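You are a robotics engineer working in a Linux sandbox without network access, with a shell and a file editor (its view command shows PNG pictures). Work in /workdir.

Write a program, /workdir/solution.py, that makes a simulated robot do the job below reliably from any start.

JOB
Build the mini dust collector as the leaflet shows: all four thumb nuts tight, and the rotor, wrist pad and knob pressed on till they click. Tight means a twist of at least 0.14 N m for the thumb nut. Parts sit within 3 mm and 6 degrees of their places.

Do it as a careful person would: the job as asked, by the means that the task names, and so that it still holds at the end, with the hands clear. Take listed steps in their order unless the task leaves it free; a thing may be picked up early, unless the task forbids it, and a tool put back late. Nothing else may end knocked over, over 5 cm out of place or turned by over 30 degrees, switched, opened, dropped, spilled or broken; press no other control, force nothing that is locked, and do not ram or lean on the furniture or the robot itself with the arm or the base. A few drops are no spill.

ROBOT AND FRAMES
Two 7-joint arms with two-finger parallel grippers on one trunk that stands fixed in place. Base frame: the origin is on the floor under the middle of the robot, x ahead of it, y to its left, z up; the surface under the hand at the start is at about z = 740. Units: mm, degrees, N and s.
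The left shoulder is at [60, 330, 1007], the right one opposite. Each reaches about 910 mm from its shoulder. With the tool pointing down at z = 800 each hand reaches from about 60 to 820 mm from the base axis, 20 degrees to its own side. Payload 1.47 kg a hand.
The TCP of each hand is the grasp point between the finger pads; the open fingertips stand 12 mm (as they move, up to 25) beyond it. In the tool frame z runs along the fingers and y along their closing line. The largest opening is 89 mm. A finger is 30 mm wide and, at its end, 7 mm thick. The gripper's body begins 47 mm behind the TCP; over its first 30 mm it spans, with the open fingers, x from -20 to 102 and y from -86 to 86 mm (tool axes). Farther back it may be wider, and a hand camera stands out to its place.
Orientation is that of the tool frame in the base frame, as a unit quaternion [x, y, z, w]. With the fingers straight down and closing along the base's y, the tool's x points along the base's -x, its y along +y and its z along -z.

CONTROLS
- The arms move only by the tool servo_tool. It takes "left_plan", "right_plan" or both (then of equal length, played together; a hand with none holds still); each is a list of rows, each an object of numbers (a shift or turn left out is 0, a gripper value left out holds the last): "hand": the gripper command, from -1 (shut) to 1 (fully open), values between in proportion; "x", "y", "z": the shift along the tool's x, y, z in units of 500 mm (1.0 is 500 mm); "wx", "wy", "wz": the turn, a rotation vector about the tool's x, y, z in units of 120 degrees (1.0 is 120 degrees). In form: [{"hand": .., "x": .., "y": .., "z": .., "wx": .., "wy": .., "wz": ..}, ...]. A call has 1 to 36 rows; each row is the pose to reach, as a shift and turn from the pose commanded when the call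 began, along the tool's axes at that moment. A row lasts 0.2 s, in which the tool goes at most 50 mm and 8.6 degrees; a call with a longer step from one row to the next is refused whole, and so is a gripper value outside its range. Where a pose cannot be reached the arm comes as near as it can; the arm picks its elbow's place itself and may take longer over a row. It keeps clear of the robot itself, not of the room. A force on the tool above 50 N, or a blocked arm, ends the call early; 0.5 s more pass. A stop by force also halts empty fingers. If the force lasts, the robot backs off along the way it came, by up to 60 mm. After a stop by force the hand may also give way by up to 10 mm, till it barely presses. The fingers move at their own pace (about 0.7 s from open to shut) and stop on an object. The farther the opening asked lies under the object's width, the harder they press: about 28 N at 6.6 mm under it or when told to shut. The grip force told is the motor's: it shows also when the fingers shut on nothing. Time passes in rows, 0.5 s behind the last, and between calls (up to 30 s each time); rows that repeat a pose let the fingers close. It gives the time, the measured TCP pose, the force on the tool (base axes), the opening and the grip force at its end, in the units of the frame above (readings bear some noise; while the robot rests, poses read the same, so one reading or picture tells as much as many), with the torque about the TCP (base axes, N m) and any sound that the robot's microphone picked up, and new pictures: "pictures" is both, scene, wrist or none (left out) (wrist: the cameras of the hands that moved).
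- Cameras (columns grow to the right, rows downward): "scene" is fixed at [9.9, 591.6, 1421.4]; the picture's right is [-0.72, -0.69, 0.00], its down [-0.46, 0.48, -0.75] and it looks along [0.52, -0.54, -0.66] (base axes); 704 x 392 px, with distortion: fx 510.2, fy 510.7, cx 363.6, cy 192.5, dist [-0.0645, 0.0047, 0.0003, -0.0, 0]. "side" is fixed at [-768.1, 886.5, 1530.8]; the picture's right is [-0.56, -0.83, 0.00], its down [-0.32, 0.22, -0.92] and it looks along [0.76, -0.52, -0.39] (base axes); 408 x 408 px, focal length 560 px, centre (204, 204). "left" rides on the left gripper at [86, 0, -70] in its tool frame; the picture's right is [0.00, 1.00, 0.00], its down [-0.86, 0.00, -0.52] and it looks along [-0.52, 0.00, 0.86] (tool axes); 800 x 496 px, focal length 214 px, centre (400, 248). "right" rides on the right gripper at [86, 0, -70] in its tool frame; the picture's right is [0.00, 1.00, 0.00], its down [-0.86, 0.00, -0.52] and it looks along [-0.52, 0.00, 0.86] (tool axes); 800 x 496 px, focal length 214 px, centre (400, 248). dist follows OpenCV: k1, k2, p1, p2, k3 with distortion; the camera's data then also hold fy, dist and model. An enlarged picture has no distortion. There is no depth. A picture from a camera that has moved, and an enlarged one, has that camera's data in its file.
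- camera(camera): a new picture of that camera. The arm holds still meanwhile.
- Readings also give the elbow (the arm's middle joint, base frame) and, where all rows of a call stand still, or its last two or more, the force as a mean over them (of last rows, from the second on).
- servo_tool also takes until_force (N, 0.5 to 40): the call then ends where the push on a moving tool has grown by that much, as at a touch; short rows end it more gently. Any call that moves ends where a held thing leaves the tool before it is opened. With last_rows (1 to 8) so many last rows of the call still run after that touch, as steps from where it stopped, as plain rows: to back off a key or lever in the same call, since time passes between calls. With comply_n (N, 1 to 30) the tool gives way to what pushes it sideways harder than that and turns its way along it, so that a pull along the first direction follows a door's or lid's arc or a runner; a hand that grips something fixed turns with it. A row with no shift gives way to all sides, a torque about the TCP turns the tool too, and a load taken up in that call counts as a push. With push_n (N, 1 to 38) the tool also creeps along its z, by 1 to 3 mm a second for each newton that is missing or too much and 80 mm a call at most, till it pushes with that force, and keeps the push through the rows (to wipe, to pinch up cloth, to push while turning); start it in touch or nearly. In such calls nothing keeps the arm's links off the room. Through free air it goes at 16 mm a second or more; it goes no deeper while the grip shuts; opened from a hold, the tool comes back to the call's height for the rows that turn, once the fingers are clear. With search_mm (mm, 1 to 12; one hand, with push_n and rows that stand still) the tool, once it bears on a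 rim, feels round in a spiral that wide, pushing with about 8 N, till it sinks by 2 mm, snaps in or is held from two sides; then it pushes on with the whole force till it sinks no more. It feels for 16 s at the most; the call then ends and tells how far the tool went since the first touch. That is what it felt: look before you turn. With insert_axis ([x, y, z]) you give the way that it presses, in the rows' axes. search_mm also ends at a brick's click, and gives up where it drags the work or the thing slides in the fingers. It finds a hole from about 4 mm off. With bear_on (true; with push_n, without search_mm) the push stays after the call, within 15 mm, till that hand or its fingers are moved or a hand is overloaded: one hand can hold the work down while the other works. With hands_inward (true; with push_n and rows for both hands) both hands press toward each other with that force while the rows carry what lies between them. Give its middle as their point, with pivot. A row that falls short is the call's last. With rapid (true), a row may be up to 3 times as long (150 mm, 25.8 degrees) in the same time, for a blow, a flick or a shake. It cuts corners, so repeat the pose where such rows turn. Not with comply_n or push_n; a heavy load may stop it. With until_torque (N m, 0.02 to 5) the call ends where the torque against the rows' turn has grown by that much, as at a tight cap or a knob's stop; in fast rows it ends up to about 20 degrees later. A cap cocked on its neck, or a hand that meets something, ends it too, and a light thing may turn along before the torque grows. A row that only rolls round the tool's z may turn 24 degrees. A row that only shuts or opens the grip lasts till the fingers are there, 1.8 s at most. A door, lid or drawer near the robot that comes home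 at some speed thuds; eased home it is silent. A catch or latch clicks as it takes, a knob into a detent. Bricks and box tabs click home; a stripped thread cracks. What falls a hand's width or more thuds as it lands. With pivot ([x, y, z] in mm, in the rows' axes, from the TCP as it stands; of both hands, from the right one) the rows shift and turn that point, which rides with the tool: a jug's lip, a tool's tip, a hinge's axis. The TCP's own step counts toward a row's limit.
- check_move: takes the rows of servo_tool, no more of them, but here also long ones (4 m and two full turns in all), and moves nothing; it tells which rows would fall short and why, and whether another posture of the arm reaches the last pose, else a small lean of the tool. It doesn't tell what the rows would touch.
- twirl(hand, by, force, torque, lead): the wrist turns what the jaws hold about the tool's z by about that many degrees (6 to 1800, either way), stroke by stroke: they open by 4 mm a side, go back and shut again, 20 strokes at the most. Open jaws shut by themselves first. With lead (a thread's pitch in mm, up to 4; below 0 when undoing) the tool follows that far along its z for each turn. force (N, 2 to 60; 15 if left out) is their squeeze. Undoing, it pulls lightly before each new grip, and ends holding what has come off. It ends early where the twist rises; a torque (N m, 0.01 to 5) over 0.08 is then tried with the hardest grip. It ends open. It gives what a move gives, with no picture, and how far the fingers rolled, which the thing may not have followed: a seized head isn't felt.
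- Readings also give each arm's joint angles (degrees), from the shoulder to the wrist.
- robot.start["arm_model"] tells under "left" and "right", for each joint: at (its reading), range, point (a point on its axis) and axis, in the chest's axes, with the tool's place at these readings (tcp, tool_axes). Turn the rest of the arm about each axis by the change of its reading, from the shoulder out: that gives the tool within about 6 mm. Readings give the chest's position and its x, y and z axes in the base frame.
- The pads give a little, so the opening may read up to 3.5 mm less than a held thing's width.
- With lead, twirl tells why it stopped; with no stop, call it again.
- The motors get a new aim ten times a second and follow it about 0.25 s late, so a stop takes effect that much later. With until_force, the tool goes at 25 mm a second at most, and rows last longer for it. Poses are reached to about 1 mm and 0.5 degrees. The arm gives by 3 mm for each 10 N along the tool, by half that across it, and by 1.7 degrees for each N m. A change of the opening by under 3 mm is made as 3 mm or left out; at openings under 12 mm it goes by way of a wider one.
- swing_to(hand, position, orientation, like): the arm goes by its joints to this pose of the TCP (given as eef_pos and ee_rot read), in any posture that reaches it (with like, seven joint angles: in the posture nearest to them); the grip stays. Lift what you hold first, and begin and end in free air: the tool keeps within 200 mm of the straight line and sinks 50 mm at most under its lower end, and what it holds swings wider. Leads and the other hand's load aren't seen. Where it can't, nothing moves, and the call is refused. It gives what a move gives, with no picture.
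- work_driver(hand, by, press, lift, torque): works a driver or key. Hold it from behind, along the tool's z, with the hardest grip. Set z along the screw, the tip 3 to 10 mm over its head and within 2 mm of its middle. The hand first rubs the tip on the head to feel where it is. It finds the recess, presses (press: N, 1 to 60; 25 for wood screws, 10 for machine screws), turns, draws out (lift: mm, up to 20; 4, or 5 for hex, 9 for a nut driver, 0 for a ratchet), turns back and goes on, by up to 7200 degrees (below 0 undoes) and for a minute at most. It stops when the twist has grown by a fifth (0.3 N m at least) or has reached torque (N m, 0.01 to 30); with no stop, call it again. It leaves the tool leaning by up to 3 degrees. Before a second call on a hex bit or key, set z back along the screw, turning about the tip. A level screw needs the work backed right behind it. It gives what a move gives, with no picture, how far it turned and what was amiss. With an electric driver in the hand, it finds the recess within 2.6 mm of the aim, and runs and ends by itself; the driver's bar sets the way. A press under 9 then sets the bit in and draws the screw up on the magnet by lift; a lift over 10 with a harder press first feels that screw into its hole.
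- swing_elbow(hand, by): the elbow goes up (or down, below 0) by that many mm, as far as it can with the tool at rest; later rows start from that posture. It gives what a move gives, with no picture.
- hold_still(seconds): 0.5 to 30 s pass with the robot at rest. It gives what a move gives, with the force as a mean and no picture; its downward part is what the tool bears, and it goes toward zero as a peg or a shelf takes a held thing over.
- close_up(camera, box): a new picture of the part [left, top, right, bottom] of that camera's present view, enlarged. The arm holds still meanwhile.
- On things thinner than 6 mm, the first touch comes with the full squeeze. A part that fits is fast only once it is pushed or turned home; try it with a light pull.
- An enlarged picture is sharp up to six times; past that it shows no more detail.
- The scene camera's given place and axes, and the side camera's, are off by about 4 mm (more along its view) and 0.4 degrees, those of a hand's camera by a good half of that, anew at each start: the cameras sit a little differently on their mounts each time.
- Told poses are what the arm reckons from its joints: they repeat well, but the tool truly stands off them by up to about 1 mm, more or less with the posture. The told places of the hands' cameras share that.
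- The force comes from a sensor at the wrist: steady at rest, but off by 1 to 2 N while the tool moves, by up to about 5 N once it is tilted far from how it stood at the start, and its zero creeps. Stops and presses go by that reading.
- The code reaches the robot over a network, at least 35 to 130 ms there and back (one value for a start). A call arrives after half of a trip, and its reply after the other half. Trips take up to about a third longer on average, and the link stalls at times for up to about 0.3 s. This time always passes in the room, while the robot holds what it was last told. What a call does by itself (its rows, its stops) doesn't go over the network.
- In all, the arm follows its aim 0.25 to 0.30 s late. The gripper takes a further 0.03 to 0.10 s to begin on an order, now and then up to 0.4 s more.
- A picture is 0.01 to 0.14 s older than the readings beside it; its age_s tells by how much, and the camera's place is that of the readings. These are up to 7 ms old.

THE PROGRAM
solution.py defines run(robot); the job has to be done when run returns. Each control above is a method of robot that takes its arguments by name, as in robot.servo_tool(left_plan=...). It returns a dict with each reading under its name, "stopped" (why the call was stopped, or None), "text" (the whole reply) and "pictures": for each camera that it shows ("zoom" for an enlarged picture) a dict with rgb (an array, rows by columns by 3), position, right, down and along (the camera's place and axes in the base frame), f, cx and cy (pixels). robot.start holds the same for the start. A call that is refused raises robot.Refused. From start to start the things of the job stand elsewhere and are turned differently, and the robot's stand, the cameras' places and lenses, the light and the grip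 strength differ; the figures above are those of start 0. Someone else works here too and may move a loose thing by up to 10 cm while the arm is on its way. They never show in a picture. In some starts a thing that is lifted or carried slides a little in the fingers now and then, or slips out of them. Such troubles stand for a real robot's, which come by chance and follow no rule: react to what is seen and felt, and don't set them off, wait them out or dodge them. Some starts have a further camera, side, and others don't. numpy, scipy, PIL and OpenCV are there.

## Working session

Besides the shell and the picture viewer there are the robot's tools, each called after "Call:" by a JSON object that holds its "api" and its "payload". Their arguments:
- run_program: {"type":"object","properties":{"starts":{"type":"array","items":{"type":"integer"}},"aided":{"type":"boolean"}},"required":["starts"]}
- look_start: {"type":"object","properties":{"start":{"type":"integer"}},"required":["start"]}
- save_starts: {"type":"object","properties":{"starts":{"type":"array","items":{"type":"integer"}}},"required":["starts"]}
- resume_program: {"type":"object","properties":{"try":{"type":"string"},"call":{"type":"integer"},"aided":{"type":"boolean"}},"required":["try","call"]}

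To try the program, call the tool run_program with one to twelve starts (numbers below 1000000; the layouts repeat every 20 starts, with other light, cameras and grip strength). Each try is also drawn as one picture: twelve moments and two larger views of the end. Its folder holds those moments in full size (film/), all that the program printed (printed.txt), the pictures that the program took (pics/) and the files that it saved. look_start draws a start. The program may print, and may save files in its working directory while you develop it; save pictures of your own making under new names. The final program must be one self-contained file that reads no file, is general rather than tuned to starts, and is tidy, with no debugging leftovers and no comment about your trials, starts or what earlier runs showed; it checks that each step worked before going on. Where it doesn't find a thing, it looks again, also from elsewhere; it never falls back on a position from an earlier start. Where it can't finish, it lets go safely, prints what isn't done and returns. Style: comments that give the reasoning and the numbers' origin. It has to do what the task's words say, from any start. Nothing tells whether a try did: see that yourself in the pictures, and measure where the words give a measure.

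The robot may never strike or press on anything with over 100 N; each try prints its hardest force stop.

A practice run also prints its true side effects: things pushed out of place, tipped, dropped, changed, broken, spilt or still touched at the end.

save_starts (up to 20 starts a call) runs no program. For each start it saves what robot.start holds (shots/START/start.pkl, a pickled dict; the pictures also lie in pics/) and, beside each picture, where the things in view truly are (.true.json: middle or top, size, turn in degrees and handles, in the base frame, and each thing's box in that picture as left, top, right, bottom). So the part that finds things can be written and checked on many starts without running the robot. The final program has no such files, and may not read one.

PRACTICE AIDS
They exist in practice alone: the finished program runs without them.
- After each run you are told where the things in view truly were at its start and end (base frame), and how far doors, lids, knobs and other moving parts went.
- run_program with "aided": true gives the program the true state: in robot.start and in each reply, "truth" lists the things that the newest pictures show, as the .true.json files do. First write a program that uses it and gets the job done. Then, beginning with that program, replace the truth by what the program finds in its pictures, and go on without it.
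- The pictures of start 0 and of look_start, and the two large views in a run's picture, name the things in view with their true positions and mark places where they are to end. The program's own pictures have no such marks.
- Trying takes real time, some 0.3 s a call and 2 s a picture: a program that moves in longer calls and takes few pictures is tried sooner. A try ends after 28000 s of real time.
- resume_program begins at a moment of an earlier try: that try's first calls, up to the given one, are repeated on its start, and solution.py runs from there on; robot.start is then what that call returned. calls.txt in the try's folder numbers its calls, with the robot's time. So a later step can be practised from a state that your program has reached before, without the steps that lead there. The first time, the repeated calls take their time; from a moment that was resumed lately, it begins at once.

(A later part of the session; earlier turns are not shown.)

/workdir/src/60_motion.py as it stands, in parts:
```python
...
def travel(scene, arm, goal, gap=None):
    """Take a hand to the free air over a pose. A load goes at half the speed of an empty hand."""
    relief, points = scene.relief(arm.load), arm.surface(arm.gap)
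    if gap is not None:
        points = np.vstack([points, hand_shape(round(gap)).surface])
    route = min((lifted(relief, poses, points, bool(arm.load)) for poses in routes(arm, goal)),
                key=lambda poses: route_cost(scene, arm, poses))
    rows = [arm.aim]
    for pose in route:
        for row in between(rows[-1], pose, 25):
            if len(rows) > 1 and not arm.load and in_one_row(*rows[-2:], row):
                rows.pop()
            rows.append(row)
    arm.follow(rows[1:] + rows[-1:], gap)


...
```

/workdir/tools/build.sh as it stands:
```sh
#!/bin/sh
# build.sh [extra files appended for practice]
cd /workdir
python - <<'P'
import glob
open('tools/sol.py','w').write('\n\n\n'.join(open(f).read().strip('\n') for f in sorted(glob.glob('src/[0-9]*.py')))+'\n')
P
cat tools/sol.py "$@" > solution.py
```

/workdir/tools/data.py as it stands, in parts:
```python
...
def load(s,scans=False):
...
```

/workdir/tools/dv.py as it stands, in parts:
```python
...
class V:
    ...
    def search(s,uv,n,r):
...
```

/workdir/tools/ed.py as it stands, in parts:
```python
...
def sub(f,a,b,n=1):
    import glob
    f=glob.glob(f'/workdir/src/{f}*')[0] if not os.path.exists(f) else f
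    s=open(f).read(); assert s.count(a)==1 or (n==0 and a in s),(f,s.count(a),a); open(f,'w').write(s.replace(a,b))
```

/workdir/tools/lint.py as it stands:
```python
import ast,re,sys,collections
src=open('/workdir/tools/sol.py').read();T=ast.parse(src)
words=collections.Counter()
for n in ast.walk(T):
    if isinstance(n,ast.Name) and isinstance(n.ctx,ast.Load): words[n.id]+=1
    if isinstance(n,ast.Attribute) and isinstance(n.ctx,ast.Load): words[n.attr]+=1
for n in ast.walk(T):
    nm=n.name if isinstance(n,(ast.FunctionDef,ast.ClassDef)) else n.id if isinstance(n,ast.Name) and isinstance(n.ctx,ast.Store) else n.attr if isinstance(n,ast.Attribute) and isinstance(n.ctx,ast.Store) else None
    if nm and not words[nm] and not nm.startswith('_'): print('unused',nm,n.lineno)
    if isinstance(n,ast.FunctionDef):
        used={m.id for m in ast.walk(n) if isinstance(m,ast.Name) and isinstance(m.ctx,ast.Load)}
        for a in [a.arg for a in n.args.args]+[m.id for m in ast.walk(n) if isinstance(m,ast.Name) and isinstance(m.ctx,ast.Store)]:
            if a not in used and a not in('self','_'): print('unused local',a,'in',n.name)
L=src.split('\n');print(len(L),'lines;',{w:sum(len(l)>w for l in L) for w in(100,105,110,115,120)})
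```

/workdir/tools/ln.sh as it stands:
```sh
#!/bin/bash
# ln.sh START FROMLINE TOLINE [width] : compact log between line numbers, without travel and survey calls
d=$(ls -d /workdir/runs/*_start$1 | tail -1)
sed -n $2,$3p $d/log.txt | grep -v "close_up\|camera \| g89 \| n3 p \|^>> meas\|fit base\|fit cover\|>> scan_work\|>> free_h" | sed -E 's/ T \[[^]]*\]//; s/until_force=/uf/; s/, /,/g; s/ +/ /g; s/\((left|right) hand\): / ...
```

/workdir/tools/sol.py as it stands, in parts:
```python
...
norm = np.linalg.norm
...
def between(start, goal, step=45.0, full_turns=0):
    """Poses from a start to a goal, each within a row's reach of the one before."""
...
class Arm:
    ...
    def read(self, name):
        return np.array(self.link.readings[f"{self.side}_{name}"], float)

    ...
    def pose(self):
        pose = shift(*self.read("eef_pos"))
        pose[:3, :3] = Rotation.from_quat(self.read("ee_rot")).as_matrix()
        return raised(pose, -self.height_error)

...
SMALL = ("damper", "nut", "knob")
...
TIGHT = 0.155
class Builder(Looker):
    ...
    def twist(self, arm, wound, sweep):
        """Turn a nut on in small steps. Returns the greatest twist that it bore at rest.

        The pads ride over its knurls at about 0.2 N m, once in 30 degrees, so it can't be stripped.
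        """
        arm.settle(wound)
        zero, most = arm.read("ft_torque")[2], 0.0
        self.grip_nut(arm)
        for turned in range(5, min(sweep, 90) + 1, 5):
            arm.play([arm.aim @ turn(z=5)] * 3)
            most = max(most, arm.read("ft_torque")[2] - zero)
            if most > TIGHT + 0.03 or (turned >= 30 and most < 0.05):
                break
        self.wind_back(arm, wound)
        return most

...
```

View /workdir/pics/k277.png

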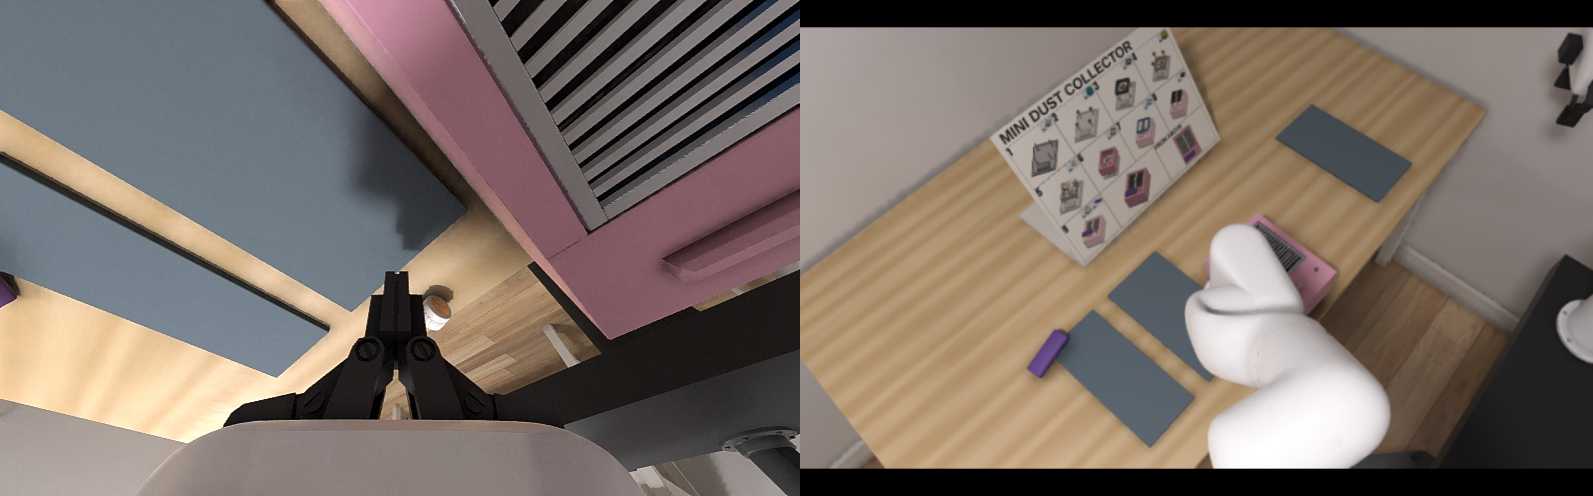

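```bash
cd /workdir && python - <<'E'
import glob,re,numpy as np
arr=lambda s:np.array([float(x) for x in s.replace(',',' ').split()])
for f in sorted(glob.glob('runs/01[49]_*/log.txt')):
    L=open(f).read().split('\n')
    for i,l in enumerate(L):
        if l.startswith('#') and 'left the tool' in l:
            j=max(k for k in range(i) if L[k].startswith('>> take_hold')); k=L[j].split()[2]
            if k not in('nut','knob','damper'): continue
            p0=arr(re.search(r'\[(.*?)\]',L[j])[1]); p=arr(re.search(r' p \[(.*?)\]',l)[1])
            fb=[x for x in L[:i] if x.startswith('   find '+k)][-1]; fa=[x for x in L[i:] if x.startswith('   find '+k)][:1]
            B=[arr(m) for m in re.findall(r'\[(.*?)\]',fb)]; A=[arr(m) for m in re.findall(r'\[(.*?)\]',fa[0])] if fa else []
            new=[a for a in A if min(np.linalg.norm(a-b) for b in B)>9]
            loc=[re.search(r'\[.*?\] y\S+ t\S+',x)[0] for x in L[i:i+70] if x.startswith('   locate '+k) and new and min(np.linalg.norm(arr(re.search(r'\[(.*?)\]',x)[1])-n) for n in new)<16][:1]
            print(f[5:17],k,'from',p0.round(),'hand',p.round(),'new',*new,*loc)
E
```

```text
014_start203 damper from [483. 261. 766.] hand [ 466. -121.  833.] new [ 458. -102.  757.] [ 457.84 -107.07  756.5 ] y91.8 t89.7
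014_start207 damper from [450. 285. 772.] hand [450. 284. 774.] new
014_start208 damper from [481. 185. 772.] hand [494.  54. 810.] new [468. 134. 752.] [468.34 127.76 753.2 ] y68.8 t91.1
014_start208 nut from [546. 259. 774.] hand [398.  75. 806.] new [420. 104. 748.] [420.91 103.   739.92] y44.0 t0.0
014_start214 damper from [567. 517. 767.] hand [567. 517. 767.] new [572. 478. 749.] [574.57 474.   746.54] y99.0 t91.1
014_start214 damper from [567. 517. 767.] hand [567. 517. 810.] new [572. 478. 749.] [574.57 474.   746.54] y99.0 t91.1
014_start217 damper from [592. 228. 769.] hand [591. 228. 769.] new
014_start217 knob from [721. 354. 770.] hand [572.  64. 862.] new [608. 172. 754.] [605.61 172.09 762.17] y4.5 t177.6
014_start219 damper from [361. 267. 768.] hand [361. 267. 768.] new
019_start245 damper from [457. 352. 770.] hand [445. 262. 798.] new [454. 310. 752.] [453.24 310.21 745.85] y1.8 t0.0
019_start246 nut from [531. 186. 774.] hand [533.  82. 812.] new [532. 122. 748.] [532.6  123.46 741.24] y-5.3 t8.8
019_start246 nut from [640. 209. 775.] hand [592. 153. 797.] new [618. 182. 754.] [617.5  182.34 746.19] y4.4 t0.0
019_start256 damper from [455. 134. 765.] hand [455. 135. 766.] new
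019_start257 damper from [608. 310. 773.] hand [552. 226. 796.] new [584. 276. 752.] [584.67 275.63 745.93] y-7.6 t0.0
019_start258 nut from [549. 311. 774.] hand [617.  70. 841.] new [626.  88. 748.] [626.16  88.19 755.06] y-175.1 t179.1
019_start258 nut from [576. 154. 774.] hand [575. 155. 808.] new [498. 194. 751.] [497.7  193.6  761.42] y-147.7 t178.8
```

```bash
cd /workdir && export PYTHONPATH=$PYTHONPATH:tools && [ -d bak/src_020 ] || cp -r src bak/src_020; cd /workdir; export PYTHONPATH=$PYTHONPATH:tools; grep -c 'pace' src/60_motion.py; python - <<'E'
from ed import *
sub('60','''    """Take a hand to the free air over a pose. A load goes at half the speed of an empty hand."""
''','''    """Take a hand to the free air over a pose. A load goes at half the speed of an empty hand."""
    # A small round part goes at half of that again: if it fell, it would roll on at that speed.
    stride = 12 if arm.load and arm.load.kind in SMALL else 25
''')
sub('60','between(rows[-1], pose, 25)','between(rows[-1], pose, stride)')
sub('80','if most > TIGHT + 0.03 or','if most > TIGHT + 0.05 or')
E
sed -i 's/LIMIT=dict(.*/LIMIT=dict(damper=1,frame=1,nut=2,rotor=1,cover=1,filter=1,grille=1,knob=2,pad=2)/' src/dev_drop.py
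sh tools/build.sh src/dev_log.py src/dev_trace.py src/dev_drop.py && python tools/lint.py; diff -r bak/src_020 src | head -30
```

```text
0
unused local shape in edges
2119 lines; {100: 0, 105: 0, 110: 0, 115: 0, 120: 0}
diff -r bak/src_020/60_motion.py src/60_motion.py
77a78,79
>     # A small round part goes at half of that again: if it fell, it would roll on at that speed.
>     stride = 12 if arm.load and arm.load.kind in SMALL else 25
85c87
<         for row in between(rows[-1], pose, 25):
---
>         for row in between(rows[-1], pose, stride):
diff -r bak/src_020/80_build.py src/80_build.py
456c456
<             if most > TIGHT + 0.03 or (turned >= 30 and most < 0.05):
---
>             if most > TIGHT + 0.05 or (turned >= 30 and most < 0.05):
diff -r bak/src_020/dev_drop.py src/dev_drop.py
4c4
<     LIMIT=dict(damper=2,frame=1,nut=3,rotor=2,cover=1,filter=2,grille=2,knob=2,pad=2)
---
>     LIMIT=dict(damper=1,frame=1,nut=2,rotor=1,cover=1,filter=1,grille=1,knob=2,pad=2)
```

Call:
{"api": "run_program", "payload": {"starts": [280,281,282,283,284,285,286,287,288,289,290,297], "aided": true}}

```text
start 280: the program ran to its end; ended at 2125 s after 1082 calls; force stops 0; side effects: none; picture: runs/023_start280/film.png
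truly, at the start (base frame, mm): collector base middle [613.0, 6.0, 767.0], turned -80.0 degrees; rubber damper middle [444.0, 369.0, 752.0], turned 126.0 degrees; rubber damper middle [478.0, 325.0, 752.0], turned 125.0 degrees; rubber damper middle [502.0, 359.0, 752.0], turned -90.0 degrees; rubber damper middle [425.0, 333.0, 746.0], turned 169.0 degrees; fan frame middle [635.0, 195.0, 756.0], turned -87.0 degrees; collector cover middle [585.0, -168.0, 780.0], turned -90.0 degrees; pleated filter middle [441.0, -397.0, 752.0], turned 5.0 degrees; grille middle [667.0, -397.0, 754.0], turned 122.0 degrees; thumb nut middle [546.0, 359.0, 754.0], turned -90.0 degrees; thumb nut middle [552.0, 297.0, 754.0], turned 31.0 degrees; thumb nut middle [590.0, 359.0, 754.0], turned -90.0 degrees; thumb nut middle [592.0, 290.0, 754.0], turned -90.0 degrees; fan rotor middle [506.0, 187.0, 760.0], turned -87.0 degrees; wrist pad middle [662.0, 380.0, 754.0], turned -174.0 degrees; speed knob middle [627.0, 335.0, 754.0], turned -90.0 degrees
truly, at the end (base frame, mm): collector base middle [584.0, 33.0, 767.0], turned -80.0 degrees; rubber damper middle [572.0, -10.0, 758.0], turned 165.0 degrees; rubber damper middle [640.0, 85.0, 758.0], turned 154.0 degrees; rubber damper middle [559.0, 71.0, 758.0], turned 145.0 degrees; rubber damper middle [653.0, 4.0, 758.0], turned 128.0 degrees; fan frame middle [606.0, 36.0, 774.0], turned 100.0 degrees; collector cover middle [585.0, 33.0, 789.0], turned -80.0 degrees; pleated filter middle [606.0, 38.0, 810.0], turned 100.0 degrees; grille middle [607.0, 37.0, 825.0], turned 100.0 degrees; thumb nut middle [558.0, 71.0, 792.0], turned -91.0 degrees; thumb nut middle [640.0, 85.0, 792.0], turned 12.0 degrees; thumb nut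 middle [572.0, -11.0, 792.0], turned 114.0 degrees; thumb nut middle [654.0, 3.0, 792.0], turned -121.0 degrees; fan rotor middle [606.0, 36.0, 782.0], turned -144.0 degrees; wrist pad middle [518.0, 41.0, 829.0], turned 100.0 degrees; speed knob middle [530.0, -24.0, 828.0], turned 164.0 degrees

start 281: the program ran to its end; ended at 2758 s after 1359 calls; force stops 0; side effects: none; picture: runs/023_start281/film.png
truly, at the start (base frame, mm): collector base middle [515.0, 11.0, 767.0], turned -88.0 degrees; rubber damper middle [338.0, 384.0, 752.0], turned 28.0 degrees; rubber damper middle [370.0, 346.0, 752.0], turned -107.0 degrees; rubber damper middle [388.0, 397.0, 749.0], turned -104.0 degrees; rubber damper middle [406.0, 293.0, 752.0], turned 11.0 degrees; fan frame middle [531.0, 187.0, 756.0], turned 89.0 degrees; collector cover middle [447.0, -192.0, 780.0], turned -90.0 degrees; pleated filter middle [317.0, -407.0, 752.0], turned -180.0 degrees; grille middle [497.0, -391.0, 754.0], turned -119.0 degrees; thumb nut middle [446.0, 359.0, 754.0], turned -90.0 degrees; thumb nut middle [446.0, 311.0, 754.0], turned -90.0 degrees; thumb nut middle [490.0, 359.0, 754.0], turned -90.0 degrees; thumb nut middle [490.0, 311.0, 754.0], turned -90.0 degrees; fan rotor middle [392.0, 196.0, 760.0], turned -90.0 degrees; wrist pad middle [564.0, 335.0, 754.0], turned -90.0 degrees; speed knob middle [527.0, 335.0, 754.0], turned -90.0 degrees
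truly, at the end (base frame, mm): collector base middle [518.0, 14.0, 767.0], turned -91.0 degrees; rubber damper middle [497.0, -27.0, 758.0], turned -26.0 degrees; rubber damper middle [582.0, 55.0, 758.0], turned -142.0 degrees; rubber damper middle [580.0, -28.0, 758.0], turned -169.0 degrees; rubber damper middle [499.0, 55.0, 758.0], turned 88.0 degrees; fan frame middle [540.0, 13.0, 774.0], turned -1.0 degrees; collector cover middle [518.0, 14.0, 789.0], turned -91.0 degrees; pleated filter middle [541.0, 14.0, 810.0], turned -90.0 degrees; grille middle [540.0, 13.0, 825.0], turned -91.0 degrees; thumb nut middle [499.0, 56.0, 792.0], turned 157.0 degrees; thumb nut middle [582.0, 54.0, 792.0], turned 120.0 degrees; thumb nut middle [580.0, -28.0, 792.0], turned -61.0 degrees; thumb nut middle [498.0, -27.0, 792.0], turned -136.0 degrees; fan rotor middle [540.0, 12.0, 782.0], turned 158.0 degrees; wrist pad middle [454.0, 34.0, 829.0], turned -91.0 degrees; speed knob middle [453.0, -32.0, 828.0], turned -72.0 degrees

start 282: the program ran to its end; ended at 3041 s after 1421 calls; force stops 0; side effects: none; picture: runs/023_start282/film.png
truly, at the start (base frame, mm): collector base middle [642.0, -138.0, 767.0], turned -92.0 degrees; rubber damper middle [502.0, 189.0, 752.0], turned -180.0 degrees; rubber damper middle [550.0, 246.0, 749.0], turned -75.0 degrees; rubber damper middle [552.0, 209.0, 752.0], turned -90.0 degrees; rubber damper middle [552.0, 161.0, 752.0], turned -90.0 degrees; fan frame middle [670.0, 39.0, 756.0], turned -86.0 degrees; collector cover middle [560.0, -316.0, 780.0], turned -98.0 degrees; pleated filter middle [491.0, -569.0, 752.0], turned 57.0 degrees; grille middle [690.0, -568.0, 753.0], turned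 -134.0 degrees; thumb nut middle [596.0, 209.0, 754.0], turned -90.0 degrees; thumb nut middle [596.0, 161.0, 754.0], turned -90.0 degrees; thumb nut middle [640.0, 209.0, 754.0], turned -90.0 degrees; thumb nut middle [640.0, 161.0, 754.0], turned -90.0 degrees; fan rotor middle [541.0, 31.0, 760.0], turned -86.0 degrees; wrist pad middle [714.0, 185.0, 754.0], turned -90.0 degrees; speed knob middle [677.0, 185.0, 754.0], turned -90.0 degrees
truly, at the end (base frame, mm): collector base middle [534.0, -117.0, 767.0], turned -94.0 degrees; rubber damper middle [594.0, -163.0, 758.0], turned -122.0 degrees; rubber damper middle [512.0, -156.0, 758.0], turned 148.0 degrees; rubber damper middle [600.0, -81.0, 758.0], turned -121.0 degrees; rubber damper middle [517.0, -75.0, 758.0], turned -119.0 degrees; fan frame middle [556.0, -119.0, 774.0], turned -94.0 degrees; collector cover middle [534.0, -118.0, 789.0], turned -94.0 degrees; pleated filter middle [556.0, -120.0, 810.0], turned 86.0 degrees; grille middle [575.0, -250.0, 748.0], turned -93.0 degrees; thumb nut middle [512.0, -157.0, 792.0], turned -164.0 degrees; thumb nut middle [518.0, -75.0, 792.0], turned 164.0 degrees; thumb nut middle [600.0, -81.0, 792.0], turned -134.0 degrees; thumb nut middle [594.0, -163.0, 792.0], turned -78.0 degrees; fan rotor middle [556.0, -119.0, 782.0], turned 74.0 degrees; wrist pad middle [472.0, -94.0, 829.0], turned -94.0 degrees; speed knob middle [508.0, -211.0, 752.0], turned 87.0 degrees
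SKIP grille
SKIP knob

start 283: the program ran to its end; ended at 2479 s after 1223 calls; force stops 0; side effects: none; picture: runs/023_start283/film.png
truly, at the start (base frame, mm): collector base middle [597.0, -133.0, 767.0], turned -93.0 degrees; rubber damper middle [440.0, 144.0, 752.0], turned -139.0 degrees; rubber damper middle [454.0, 178.0, 752.0], turned 12.0 degrees; rubber damper middle [481.0, 250.0, 746.0], turned -149.0 degrees; rubber damper middle [432.0, 248.0, 747.0], turned -146.0 degrees; fan frame middle [570.0, 57.0, 756.0], turned -9.0 degrees; collector cover middle [602.0, -304.0, 780.0], turned 89.0 degrees; pleated filter middle [487.0, -563.0, 752.0], turned 129.0 degrees; grille middle [622.0, -463.0, 754.0], turned 102.0 degrees; thumb nut middle [546.0, 209.0, 754.0], turned -90.0 degrees; thumb nut middle [546.0, 161.0, 754.0], turned -90.0 degrees; thumb nut middle [590.0, 209.0, 754.0], turned -90.0 degrees; thumb nut middle [590.0, 161.0, 754.0], turned -90.0 degrees; fan rotor middle [456.0, 41.0, 760.0], turned -93.0 degrees; wrist pad middle [690.0, 219.0, 754.0], turned 163.0 degrees; speed knob middle [574.0, 251.0, 751.0], turned 2.0 degrees
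truly, at the end (base frame, mm): collector base middle [475.0, -113.0, 767.0], turned -93.0 degrees; rubber damper middle [458.0, -71.0, 758.0], turned -70.0 degrees; rubber damper middle [540.0, -75.0, 758.0], turned -15.0 degrees; rubber damper middle [453.0, -153.0, 758.0], turned 77.0 degrees; rubber damper middle [536.0, -158.0, 758.0], turned -176.0 degrees; fan frame middle [496.0, -115.0, 774.0], turned 86.0 degrees; collector cover middle [474.0, -113.0, 789.0], turned -94.0 degrees; pleated filter middle [497.0, -114.0, 810.0], turned 87.0 degrees; grille middle [497.0, -115.0, 825.0], turned 86.0 degrees; thumb nut middle [453.0, -153.0, 792.0], turned 149.0 degrees; thumb nut middle [535.0, -158.0, 792.0], turned 85.0 degrees; thumb nut middle [540.0, -76.0, 792.0], turned -174.0 degrees; thumb nut middle [458.0, -71.0, 792.0], turned -127.0 degrees; fan rotor middle [497.0, -115.0, 782.0], turned -115.0 degrees; wrist pad middle [411.0, -90.0, 829.0], turned 86.0 degrees; speed knob middle [407.0, -156.0, 828.0], turned 46.0 degrees

start 284: the program ran to its end; ended at 2668 s after 1322 calls; force stops 0; side effects: vac knob is still touched; picture: runs/023_start284/film.png
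truly, at the start (base frame, mm): collector base middle [545.0, -100.0, 767.0], turned -93.0 degrees; rubber damper middle [495.0, 302.0, 749.0], turned -153.0 degrees; rubber damper middle [416.0, 257.0, 752.0], turned -72.0 degrees; rubber damper middle [453.0, 279.0, 752.0], turned -72.0 degrees; rubber damper middle [410.0, 207.0, 752.0], turned -103.0 degrees; fan frame middle [581.0, 76.0, 756.0], turned -92.0 degrees; collector cover middle [481.0, -283.0, 780.0], turned -90.0 degrees; pleated filter middle [411.0, -482.0, 752.0], turned 174.0 degrees; grille middle [635.0, -515.0, 754.0], turned 154.0 degrees; thumb nut middle [497.0, 263.0, 754.0], turned -86.0 degrees; thumb nut middle [500.0, 215.0, 754.0], turned -86.0 degrees; thumb nut middle [541.0, 266.0, 754.0], turned -86.0 degrees; thumb nut middle [542.0, 187.0, 754.0], turned -91.0 degrees; fan rotor middle [452.0, 81.0, 760.0], turned -92.0 degrees; wrist pad middle [617.0, 246.0, 754.0], turned -86.0 degrees; speed knob middle [580.0, 244.0, 754.0], turned -86.0 degrees
truly, at the end (base frame, mm): collector base middle [506.0, -67.0, 767.0], turned -93.0 degrees; rubber damper middle [484.0, -106.0, 758.0], turned 61.0 degrees; rubber damper middle [566.0, -112.0, 758.0], turned 36.0 degrees; rubber damper middle [490.0, -24.0, 758.0], turned -180.0 degrees; rubber damper middle [572.0, -30.0, 758.0], turned -159.0 degrees; fan frame middle [528.0, -69.0, 774.0], turned -3.0 degrees; collector cover middle [506.0, -67.0, 789.0], turned -94.0 degrees; pleated filter middle [529.0, -68.0, 810.0], turned 86.0 degrees; grille middle [529.0, -68.0, 825.0], turned 86.0 degrees; thumb nut middle [572.0, -29.0, 792.0], turned 144.0 degrees; thumb nut middle [567.0, -112.0, 792.0], turned 117.0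 degrees; thumb nut middle [484.0, -107.0, 792.0], turned -53.0 degrees; thumb nut middle [489.0, -24.0, 792.0], turned -155.0 degrees; fan rotor middle [527.0, -68.0, 782.0], turned 36.0 degrees; wrist pad middle [444.0, -44.0, 829.0], turned -94.0 degrees; speed knob middle [96.0, 20.0, 148.0], turned -74.0 degrees
SKIP knob

start 285: the program ran to its end; ended at 2456 s after 1145 calls; force stops 0; side effects: none; picture: runs/023_start285/film.png
truly, at the start (base frame, mm): collector base middle [542.0, -45.0, 767.0], turned -88.0 degrees; rubber damper middle [457.0, 347.0, 749.0], turned 1.0 degrees; rubber damper middle [444.0, 260.0, 752.0], turned -96.0 degrees; rubber damper middle [544.0, 349.0, 746.0], turned 43.0 degrees; rubber damper middle [377.0, 349.0, 746.0], turned 147.0 degrees; fan frame middle [587.0, 107.0, 756.0], turned 159.0 degrees; collector cover middle [527.0, -220.0, 780.0], turned -88.0 degrees; pleated filter middle [409.0, -456.0, 752.0], turned -33.0 degrees; grille middle [624.0, -456.0, 754.0], turned 153.0 degrees; thumb nut middle [496.0, 309.0, 754.0], turned -90.0 degrees; thumb nut middle [496.0, 261.0, 754.0], turned -90.0 degrees; thumb nut middle [540.0, 309.0, 754.0], turned -90.0 degrees; thumb nut middle [540.0, 261.0, 754.0], turned -90.0 degrees; fan rotor middle [432.0, 122.0, 760.0], turned -88.0 degrees; wrist pad middle [614.0, 285.0, 754.0], turned -90.0 degrees; speed knob middle [577.0, 285.0, 754.0], turned -90.0 degrees
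truly, at the end (base frame, mm): collector base middle [534.0, -35.0, 767.0], turned -88.0 degrees; rubber damper middle [599.0, -74.0, 758.0], turned 59.0 degrees; rubber damper middle [514.0, 6.0, 758.0], turned -49.0 degrees; rubber damper middle [517.0, -77.0, 758.0], turned -91.0 degrees; rubber damper middle [597.0, 9.0, 758.0], turned 175.0 degrees; fan frame middle [557.0, -35.0, 774.0], turned 2.0 degrees; collector cover middle [535.0, -36.0, 789.0], turned -88.0 degrees; pleated filter middle [557.0, -35.0, 810.0], turned -88.0 degrees; grille middle [600.0, -160.0, 748.0], turned 92.0 degrees; thumb nut middle [596.0, 8.0, 792.0], turned -86.0 degrees; thumb nut middle [514.0, 5.0, 792.0], turned -171.0 degrees; thumb nut middle [599.0, -74.0, 792.0], turned -147.0 degrees; thumb nut middle [517.0, -77.0, 792.0], turned 165.0 degrees; fan rotor middle [557.0, -35.0, 782.0], turned -167.0 degrees; wrist pad middle [470.0, -19.0, 829.0], turned -88.0 degrees; speed knob middle [473.0, -85.0, 828.0], turned 162.0 degrees
SKIP grille

start 286: the program ran to its end; ended at 3112 s after 1564 calls; force stops 0; side effects: none; picture: runs/023_start286/film.png
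truly, at the start (base frame, mm): collector base middle [643.0, -139.0, 767.0], turned -94.0 degrees; rubber damper middle [554.0, 234.0, 752.0], turned 89.0 degrees; rubber damper middle [567.0, 124.0, 749.0], turned 86.0 degrees; rubber damper middle [475.0, 248.0, 746.0], turned 149.0 degrees; rubber damper middle [476.0, 146.0, 746.0], turned -152.0 degrees; fan frame middle [677.0, 31.0, 756.0], turned 19.0 degrees; collector cover middle [624.0, -322.0, 780.0], turned -83.0 degrees; pleated filter middle [501.0, -565.0, 752.0], turned -71.0 degrees; grille middle [713.0, -495.0, 754.0], turned 17.0 degrees; thumb nut middle [596.0, 209.0, 754.0], turned -90.0 degrees; thumb nut middle [596.0, 161.0, 754.0], turned -90.0 degrees; thumb nut middle [640.0, 209.0, 754.0], turned -90.0 degrees; thumb nut middle [640.0, 161.0, 754.0], turned -90.0 degrees; fan rotor middle [556.0, 37.0, 760.0], turned -91.0 degrees; wrist pad middle [714.0, 185.0, 754.0], turned -90.0 degrees; speed knob middle [677.0, 185.0, 754.0], turned -90.0 degrees
truly, at the end (base frame, mm): collector base middle [553.0, -113.0, 767.0], turned -98.0 degrees; rubber damper middle [539.0, -70.0, 758.0], turned 28.0 degrees; rubber damper middle [512.0, -63.0, 755.0], turned -24.0 degrees; rubber damper middle [622.0, -82.0, 758.0], turned 167.0 degrees; rubber damper middle [476.0, 146.0, 746.0], turned -152.0 degrees; fan frame middle [575.0, -116.0, 774.0], turned 82.0 degrees; collector cover middle [553.0, -113.0, 789.0], turned -99.0 degrees; pleated filter middle [575.0, -116.0, 810.0], turned -99.0 degrees; grille middle [575.0, -116.0, 825.0], turned 82.0 degrees; thumb nut middle [540.0, -69.0, 792.0], turned 167.0 degrees; thumb nut middle [621.0, -81.0, 792.0], turned -162.0 degrees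; thumb nut middle [651.0, 197.0, 757.0], turned -127.0 degrees; thumb nut middle [528.0, -151.0, 791.0], turned -38.0 degrees; fan rotor middle [576.0, -116.0, 782.0], turned -98.0 degrees; wrist pad middle [492.0, -84.0, 829.0], turned -99.0 degrees; speed knob middle [482.0, -150.0, 828.0], turned -31.0 degrees
SKIP damper 3
SKIP damper 4
SKIP thumb nut 4

start 287: the program ran to its end; ended at 2470 s after 1248 calls; force stops 0; side effects: none; picture: runs/023_start287/film.png
truly, at the start (base frame, mm): collector base middle [551.0, -109.0, 767.0], turned -89.0 degrees; rubber damper middle [438.0, 171.0, 749.0], turned -83.0 degrees; rubber damper middle [450.0, 284.0, 752.0], turned 126.0 degrees; rubber damper middle [435.0, 243.0, 752.0], turned -55.0 degrees; rubber damper middle [541.0, 172.0, 746.0], turned 50.0 degrees; fan frame middle [596.0, 43.0, 756.0], turned -82.0 degrees; collector cover middle [509.0, -276.0, 780.0], turned -83.0 degrees; pleated filter middle [435.0, -448.0, 752.0], turned -91.0 degrees; grille middle [613.0, -499.0, 754.0], turned 125.0 degrees; thumb nut middle [496.0, 259.0, 754.0], turned -90.0 degrees; thumb nut middle [496.0, 211.0, 754.0], turned -90.0 degrees; thumb nut middle [540.0, 259.0, 754.0], turned -90.0 degrees; thumb nut middle [540.0, 211.0, 754.0], turned -90.0 degrees; fan rotor middle [434.0, 65.0, 760.0], turned -85.0 degrees; wrist pad middle [583.0, 271.0, 754.0], turned -91.0 degrees; speed knob middle [403.0, 298.0, 752.0], turned 109.0 degrees
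truly, at the end (base frame, mm): 
SKIP thumb nut 4

start 288: the program ran to its end; ended at 1950 s after 1003 calls; force stops 0; side effects: none; picture: runs/023_start288/film.png
truly, at the start (base frame, mm): collector base middle [633.0, -85.0, 767.0], turned -98.0 degrees; rubber damper middle [428.0, 299.0, 747.0], turned -142.0 degrees; rubber damper middle [425.0, 216.0, 747.0], turned -90.0 degrees; rubber damper middle [470.0, 228.0, 752.0], turned 149.0 degrees; rubber damper middle [481.0, 185.0, 752.0], turned -104.0 degrees; fan frame middle [642.0, 94.0, 756.0], turned 121.0 degrees; collector cover middle [577.0, -267.0, 780.0], turned -86.0 degrees; pleated filter middle [446.0, -512.0, 752.0], turned -9.0 degrees; grille middle [606.0, -514.0, 754.0], turned -56.0 degrees; thumb nut middle [546.0, 259.0, 754.0], turned -90.0 degrees; thumb nut middle [522.0, 172.0, 749.0], turned 0.0 degrees; thumb nut middle [590.0, 259.0, 754.0], turned -90.0 degrees; thumb nut middle [590.0, 211.0, 754.0], turned -90.0 degrees; fan rotor middle [493.0, 80.0, 760.0], turned -90.0 degrees; wrist pad middle [663.0, 296.0, 753.0], turned 179.0 degrees; speed knob middle [634.0, 191.0, 754.0], turned -22.0 degrees
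truly, at the end (base frame, mm): collector base middle [503.0, -72.0, 767.0], turned -99.0 degrees; rubber damper middle [477.0, -111.0, 758.0], turned 174.0 degrees; rubber damper middle [558.0, -123.0, 758.0], turned -89.0 degrees; rubber damper middle [491.0, -28.0, 758.0], turned -175.0 degrees; rubber damper middle [572.0, -42.0, 758.0], turned -101.0 degrees; fan frame middle [525.0, -77.0, 774.0], turned 81.0 degrees; collector cover middle [503.0, -72.0, 789.0], turned -99.0 degrees; pleated filter middle [525.0, -75.0, 810.0], turned -99.0 degrees; grille middle [525.0, -76.0, 825.0], turned -99.0 degrees; thumb nut middle [572.0, -42.0, 792.0], turned -102.0 degrees; thumb nut middle [477.0, -110.0, 792.0], turned -144.0 degrees; thumb nut middle [490.0, -28.0, 792.0], turned -162.0 degrees; thumb nut middle [558.0, -123.0, 792.0], turned -4.0 degrees; fan rotor middle [524.0, -76.0, 782.0], turned 30.0 degrees; wrist pad middle [443.0, -43.0, 829.0], turned 81.0 degrees; speed knob middle [432.0, -108.0, 828.0], turned -71.0 degrees

start 289: the program ran to its end; ended at 3073 s after 1558 calls; force stops 0; side effects: none; picture: runs/023_start289/film.png
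truly, at the start (base frame, mm): collector base middle [626.0, -25.0, 767.0], turned -90.0 degrees; rubber damper middle [496.0, 255.0, 752.0], turned 104.0 degrees; rubber damper middle [633.0, 338.0, 752.0], turned 100.0 degrees; rubber damper middle [477.0, 291.0, 752.0], turned -146.0 degrees; rubber damper middle [479.0, 350.0, 749.0], turned 99.0 degrees; fan frame middle [642.0, 134.0, 756.0], turned -2.0 degrees; collector cover middle [541.0, -210.0, 780.0], turned -89.0 degrees; pleated filter middle [468.0, -451.0, 752.0], turned 3.0 degrees; grille middle [646.0, -409.0, 754.0], turned 20.0 degrees; thumb nut middle [552.0, 312.0, 754.0], turned -90.0 degrees; thumb nut middle [553.0, 264.0, 754.0], turned -90.0 degrees; thumb nut middle [596.0, 312.0, 754.0], turned -90.0 degrees; thumb nut middle [597.0, 264.0, 754.0], turned -90.0 degrees; fan rotor middle [501.0, 130.0, 760.0], turned -89.0 degrees; wrist pad middle [697.0, 335.0, 753.0], turned -76.0 degrees; speed knob middle [634.0, 288.0, 754.0], turned -90.0 degrees
truly, at the end (base frame, mm): collector base middle [559.0, -13.0, 767.0], turned -90.0 degrees; rubber damper middle [540.0, 28.0, 758.0], turned 180.0 degrees; rubber damper middle [623.0, 27.0, 758.0], turned 80.0 degrees; rubber damper middle [540.0, -54.0, 758.0], turned -137.0 degrees; rubber damper middle [622.0, -55.0, 758.0], turned -4.0 degrees; fan frame middle [581.0, -14.0, 774.0], turned 180.0 degrees; collector cover middle [559.0, -13.0, 789.0], turned -90.0 degrees; pleated filter middle [581.0, -13.0, 810.0], turned 90.0 degrees; grille middle [581.0, -13.0, 825.0], turned 90.0 degrees; thumb nut middle [622.0, -55.0, 792.0], turned -116.0 degrees; thumb nut middle [540.0, 28.0, 792.0], turned -102.0 degrees;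 thumb nut middle [623.0, 28.0, 792.0], turned -129.0 degrees; thumb nut middle [540.0, -54.0, 792.0], turned -104.0 degrees; fan rotor middle [582.0, -14.0, 782.0], turned -109.0 degrees; wrist pad middle [495.0, 6.0, 829.0], turned -90.0 degrees; speed knob middle [495.0, -60.0, 828.0], turned 43.0 degrees

start 290: the program ran to its end; ended at 2199 s after 1118 calls; force stops 0; side effects: none; picture: runs/023_start290/film.png
truly, at the start (base frame, mm): collector base middle [656.0, -156.0, 767.0], turned -93.0 degrees; rubber damper middle [466.0, 134.0, 746.0], turned 113.0 degrees; rubber damper middle [476.0, 236.0, 746.0], turned 24.0 degrees; rubber damper middle [561.0, 158.0, 752.0], turned 126.0 degrees; rubber damper middle [676.0, 146.0, 752.0], turned 123.0 degrees; fan frame middle [628.0, 4.0, 756.0], turned -89.0 degrees; collector cover middle [635.0, -318.0, 780.0], turned -90.0 degrees; pleated filter middle [519.0, -540.0, 752.0], turned -100.0 degrees; grille middle [724.0, -516.0, 754.0], turned -148.0 degrees; thumb nut middle [596.0, 209.0, 754.0], turned -90.0 degrees; thumb nut middle [596.0, 161.0, 754.0], turned -90.0 degrees; thumb nut middle [640.0, 209.0, 754.0], turned -90.0 degrees; thumb nut middle [640.0, 161.0, 754.0], turned -90.0 degrees; fan rotor middle [499.0, 1.0, 760.0], turned -89.0 degrees; wrist pad middle [714.0, 185.0, 754.0], turned -90.0 degrees; speed knob middle [677.0, 185.0, 754.0], turned -90.0 degrees
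truly, at the end (base frame, mm): collector base middle [524.0, -146.0, 767.0], turned -93.0 degrees; rubber damper middle [590.0, -108.0, 758.0], turned 71.0 degrees; rubber damper middle [585.0, -191.0, 758.0], turned -142.0 degrees; rubber damper middle [507.0, -104.0, 758.0], turned 61.0 degrees; rubber damper middle [503.0, -187.0, 758.0], turned 42.0 degrees; fan frame middle [546.0, -148.0, 774.0], turned -3.0 degrees; collector cover middle [524.0, -147.0, 789.0], turned -93.0 degrees; pleated filter middle [546.0, -147.0, 810.0], turned -93.0 degrees; grille middle [547.0, -147.0, 825.0], turned -93.0 degrees; thumb nut middle [508.0, -104.0, 792.0], turned 165.0 degrees; thumb nut middle [590.0, -109.0, 792.0], turned -176.0 degrees; thumb nut middle [503.0, -187.0, 792.0], turned -145.0 degrees; thumb nut middle [585.0, -191.0, 792.0], turned 146.0 degrees; fan rotor middle [547.0, -147.0, 782.0], turned -42.0 degrees; wrist pad middle [461.0, -124.0, 829.0], turned 87.0 degrees; speed knob middle [457.0, -190.0, 828.0], turned 128.0 degrees

start 297: the program ran to its end; ended at 2503 s after 1260 calls; force stops 0; side effects: none; picture: runs/023_start297/film.png
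truly, at the start (base frame, mm): collector base middle [722.0, -30.0, 767.0], turned -92.0 degrees; rubber damper middle [608.0, 310.0, 752.0], turned -55.0 degrees; rubber damper middle [539.0, 241.0, 752.0], turned -76.0 degrees; rubber damper middle [593.0, 217.0, 747.0], turned -173.0 degrees; rubber damper middle [573.0, 262.0, 752.0], turned 54.0 degrees; fan frame middle [722.0, 130.0, 756.0], turned -90.0 degrees; collector cover middle [670.0, -216.0, 780.0], turned -83.0 degrees; pleated filter middle [559.0, -460.0, 752.0], turned -14.0 degrees; grille middle [734.0, -423.0, 754.0], turned 69.0 degrees; thumb nut middle [646.0, 309.0, 754.0], turned -90.0 degrees; thumb nut middle [646.0, 261.0, 754.0], turned -90.0 degrees; thumb nut middle [682.0, 315.0, 754.0], turned 5.0 degrees; thumb nut middle [690.0, 261.0, 754.0], turned -90.0 degrees; fan rotor middle [593.0, 130.0, 760.0], turned -90.0 degrees; wrist pad middle [777.0, 342.0, 754.0], turned 99.0 degrees; speed knob middle [720.0, 348.0, 752.0], turned 94.0 degrees
truly, at the end (base frame, mm): collector base middle [573.0, -17.0, 767.0], turned -92.0 degrees; rubber damper middle [637.0, 22.0, 758.0], turned -98.0 degrees; rubber damper middle [555.0, 24.0, 758.0], turned 35.0 degrees; rubber damper middle [635.0, -60.0, 758.0], turned 169.0 degrees; rubber damper middle [553.0, -57.0, 758.0], turned 33.0 degrees; fan frame middle [595.0, -18.0, 774.0], turned -2.0 degrees; collector cover middle [573.0, -17.0, 789.0], turned -92.0 degrees; pleated filter middle [596.0, -17.0, 810.0], turned -92.0 degrees; grille middle [595.0, -17.0, 825.0], turned 88.0 degrees; thumb nut middle [552.0, -58.0, 792.0], turned 148.0 degrees; thumb nut middle [635.0, -60.0, 792.0], turned 92.0 degrees; thumb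 nut middle [637.0, 22.0, 792.0], turned -27.0 degrees; thumb nut middle [555.0, 25.0, 792.0], turned 180.0 degrees; fan rotor middle [595.0, -18.0, 782.0], turned -43.0 degrees; wrist pad middle [509.0, 4.0, 829.0], turned 88.0 degrees; speed knob middle [507.0, -62.0, 828.0], turned -133.0 degrees
```

```bash
cd /workdir; grep -c ^DROP runs/023_*/log.txt | tr '\n' ' '; for s in 282 284 285 286 287; do echo == $s; grep -n -E '^(!!|DROP|TRUE|SKIP|Not found)' runs/023_start$s/log.txt | grep -v 'dropped for practice' | grep -B9 SKIP | cut -c1-170; done; tail -3 runs/023_start287/log.txt | cut -c1-200
```

```text
runs/023_start280/log.txt:5 runs/023_start281/log.txt:9 runs/023_start282/log.txt:11 runs/023_start283/log.txt:8 runs/023_start284/log.txt:10 runs/023_start285/log.txt:6 runs/023_start286/log.txt:8 runs/023_start287/log.txt:5 runs/023_start288/log.txt:5 runs/023_start289/log.txt:10 runs/023_start290/log.txt:7 runs/023_start297/log.txt:7 == 282
1446:TRUE cover [524.0, -129.0, 795.0] y-95.0 t8 [740.0, 850.0]
1471:!! TROUBLE put_down the left arm was stopped: stopped in row 7 (left hand): the held thing left the tool; the commanded pose is now the measured one
1586:DROP filter 18 31 [ 571. -284.  834.]
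1609:TRUE filter [571.0, -282.0, 746.0] y58.0 t0 [740.0, 753.0]
1682:DROP grille 22 27 [ 580. -202.  839.]
1707:TRUE grille [571.0, -251.0, 748.0] y-93.0 t0 [740.0, 756.0]
1717:!! TROUBLE fit there is no way to pick it up
1755:!! TROUBLE inspect it is not seen in its place
1802:!! TROUBLE set_in the right arm was stopped: stopped in row 6 (right hand): the held thing left the tool; the commanded pose is now the measured one
1803:SKIP grille
1835:DROP knob 55 57 [ 470. -149.  848.]
1860:TRUE knob [472.0, -148.0, 833.0] y-142.0 t27 [818.0, 847.0]
1913:DROP knob 13 21 [ 488. -215.  842.]
1936:TRUE knob [508.0, -211.0, 752.0] y87.0 t90 [736.0, 768.0]
1961:!! TROUBLE take_hold the knob is no longer where it was
1995:!! TROUBLE take_hold the knob is no longer where it was
2036:!! TROUBLE take_hold the knob is no longer where it was
2037:SKIP knob
== 284
1482:DROP filter 33 37 [ 538. -131.  838.]
1508:TRUE filter [536.0, -123.0, 826.0] y86.0 t0 [820.0, 833.0]
1671:DROP knob 25 54 [459.  71. 798.]
1692:TRUE knob [459.0, 72.0, 754.0] y-83.0 t0 [746.0, 762.0]
1723:DROP knob 21 42 [406.  -5. 843.]
1745:TRUE knob [96.0, 20.0, 148.0] y-74.0 t0 [140.0, 156.0]
1754:!! TROUBLE fit there is no way to pick it up
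1782:!! TROUBLE scan the knob is out of reach
1805:!! TROUBLE scan the knob is out of reach
1806:SKIP knob
== 285
630:!! TROUBLE set_in the left arm was stopped: stopped in row 6 (left hand): the held thing left the tool; the commanded pose is now the measured one
656:TRUE nut [496.0, 309.0, 754.0] y-90.0 t0 [746.0, 762.0] [496.0, 261.0, 754.0] y-90.0 t0 [746.0, 762.0] [540.0, 303.0, 754.0] y-84.0 t0 [746.0, 762.0] [540.0, 261.0, 7
1251:DROP cover 15 17 [516. -47. 852.]
1277:TRUE cover [535.0, -36.0, 789.0] y-88.0 t0 [749.0, 829.0]
1367:DROP grille 22 24 [560. -56. 839.]
1390:TRUE grille [561.0, -60.0, 828.0] y95.0 t0 [820.0, 836.0]
1419:!! TROUBLE put_down the right arm was stopped: stopped in row 8 (right hand): the held thing left the tool; the commanded pose is now the measured one
1450:!! TROUBLE fit there is no way to pick it up
1486:!! TROUBLE fit there is no way to pick it up
1487:SKIP grille
== 286
262:DROP damper 39 48 [509. -69. 812.]
292:TRUE damper [520.0, -69.0, 758.0] y33.0 t0 [752.0, 764.0] [491.0, -59.0, 755.0] y-18.0 t180 [749.0, 761.0] [603.0, -74.0, 758.0] y171.0 t0 [752.0, 764.0] [476.0, 146.
314:!! TROUBLE take_hold the fingers touched something beside the damper
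368:!! TROUBLE take_hold the fingers did not close on the damper
417:!! TROUBLE take_hold the fingers touched something beside the damper
418:SKIP damper 3
430:!! TROUBLE take_hold the fingers touched something beside the damper
482:!! TROUBLE take_hold the fingers did not close on the damper
537:!! TROUBLE take_hold the fingers did not close on the damper
538:SKIP damper 4
572:DROP frame 9 13 [605. -67. 816.]
601:TRUE frame [591.0, -67.0, 772.0] y-15.0 t11 [749.0, 795.0]
621:!! TROUBLE take_hold the frame is no longer where it was
1161:!! TROUBLE fit there is no way to pick it up
1199:!! TROUBLE fit there is no way to pick it up
1233:!! TROUBLE fit there is no way to pick it up
1234:SKIP thumb nut 4
== 287
644:!! TROUBLE take_hold the nut is no longer where it was
814:!! TROUBLE set_in the left arm was stopped: stopped in row 10 (left hand): the held thing left the tool; the commanded pose is now the measured one
870:DROP nut 9 49 [561. 152. 777.]
897:TRUE nut [474.0, -137.0, 792.0] y-124.0 t0 [784.0, 800.0] [555.0, -53.0, 792.0] y121.0 t0 [784.0, 800.0] [563.0, 152.0, 749.0] y-90.0 t7 [739.0, 758.0] [473.0, -54.0,
932:DROP nut 49 53 [ 566. -105.  816.]
964:TRUE nut [474.0, -137.0, 792.0] y-124.0 t0 [784.0, 800.0] [555.0, -53.0, 792.0] y121.0 t0 [784.0, 800.0] [608.0, -102.0, 748.0] y85.0 t180 [740.0, 756.0] [473.0, -54.
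1061:!! TROUBLE fit no grip on it was found that lets it go in
1189:!! TROUBLE put_down the right arm was stopped: stopped in row 5 (right hand): the held thing left the tool; the commanded pose is now the measured one
1322:!! TROUBLE fit no grip on it was found that lets it go in
1323:SKIP thumb nut 4
#1248 2470.1s r n3 p [330.2, -530.5, 1002.3] y23.5 t0.3 q120 F [-0.2, 1.6, 0.5] T [-0.25, -0.07, 0.01] gap 39.9 0.0
The dust collector is built.
real time 3766 cpu 227
```

```bash
cd /workdir && sh tools/ln.sh 282 1936 1996 170; cat tools/pl.py
```

```text
TRUE knob [508.0,-211.0,752.0] y87.0 t90 [736.0,768.0]
#1272 l n20 p [435.2,210.6,939.1] y-131.3 t0.0 q54 F [-1.1,-0.6,0.2] gap 88.8 0.0
#1273 l n17 p [330.7,530.0,1000.6] y-23.8 t0.2 q108 F [-1.1,-0.8,0.6] gap 88.8 0.0
#1274 l swing_to position=[330.7,530.0,1000.6] orientation=[0.206,0.979,-0.002,0.0] like=[-36.45792534696472,-20.0,0.0,130.0,0.0,70.0,119.63527856814255] p [330.5,530.2,1
PAIR knob 1277
>> fit knob cpu336
>> scan knob cpu336
#1278 l n20 p [380.8,212.5,940.0] y-127.8 t0.1 q66 F [-0.9,-1.1,0.5] gap 88.8 0.1
#1279 l n16 p [330.8,530.9,1000.4] y-23.5 t0.2 q120 F [-0.9,-1.0,0.7] gap 88.8 0.1
 locate knob [ 528.78 -287.17 743.29] y179.2 t102.7 moved 3.1 s0.70 R[102.7 -2. -2.2]
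>> take_hold knob right cost12.1 p0 o0 open33 [ 528.42 -294.97 766.12] y-180.0 t180.0 cpu341
#1284 r n15 g33 p [529.0,-295.1,853.0] y-179.8 t0.3 q11 F [0.5,0.0,0.0] gap 32.7 0.0
#1285 r n14 uf4 p [528.3,-295.1,783.0] y-179.9 t0.3 q17 F [0.7,-0.2,0.2] gap 32.7 0.1
 fit knob [ 531.58 -285. 743.29] y179.2 t102.7 d [-0.21 0.17 0. ] [-0. 0. -0.] s0.23 n121 R[102.7 -2. -2.2]
!! TROUBLE take_hold the knob is no longer where it was
knob: the knob is no longer where it was
>> take_stock cpu341
#1294 r n13 p [328.7,-529.7,1002.5] y23.5 t0.2 q120 F [0.6,-0.1,0.2] gap 88.4 0.0
 find pad [716. 185. 754.]
 find grille [ 555. -119. 823.]
 find knob [ 612. -290. 751.]
>> fit knob cpu353
>> scan knob cpu353
#1301 l n16 p [330.4,531.0,1001.6] y-23.5 t0.3 q121 F [-1.2,-1.0,1.0] gap 88.8 0.1
 locate knob [ 610.13 -295.7 742.2 ] y1.1 t66.6 moved 6.1 s0.66 R[ 7.3 66.3 6.2]
>> take_hold knob right cost5.7 p45 o11 open38 [ 615.18 -295.95 769.43] y177.2 t158.4 cpu360
#1306 r n15 g38 p [615.0,-295.7,856.1] y177.1 t21.7 q19 F [1.1,-0.7,-0.3] gap 38.3 0.0
#1307 r n14 uf4 p [615.6,-295.1,790.3] y176.9 t21.6 q20 F [0.9,-0.6,0.0] gap 38.3 0.0
 fit knob [ 611.94 -294.84 742.2 ] y1.4 t66.6 d [-0.19 -0.1 0.01] [-0. -0. 0.2] s0.39 n143 R[ 7.1 66.3 6.4]
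!! TROUBLE take_hold the knob is no longer where it was
knob: the knob is no longer where it was
"""pl.py START:LINE ... : the last close-up before each log line (+k for an earlier one)"""
import sys
from data import *
ims=[]
for a in sys.argv[2:]:
    s,l,*k=a.split(':');ls=open(folder(s)+'/log.txt').read().split('\n')[:int(l)]
    i=[int(x.split()[0][1:]) for x in ls if ' close_up ' in x][-1-int((k or[0])[0])]
    im=cv2.imread(calls(s)[i][2]['pictures']['zoom']['file']);im=np.uint8(255*(im/255.)**.7);z=int(sys.argv[1]);f=z/max(im.shape[:2]);im=cv2.resize(im,None,fx=f,fy=f,interpolation=cv2.INTER_AREA)
    o=np.zeros((z,z,3),np.uint8);o[:im.shape[0],:im.shape[1]]=im[:z,:z];cv2.putText(o,f'{s} #{i}',(5,15),0,.5,(0,255,255));ims.append(o)
tile(ims,min(len(ims),1500//int(sys.argv[1])))
```

```bash
cd /workdir && export PYTHONPATH=$PYTHONPATH:tools; python tools/pl.py 400 282:1958 282:1940 282:1712 285:1445 286:311 286:1157 287:968 284:1750; ls -t pics | head -2
```

```text
a.png
k277.png
```

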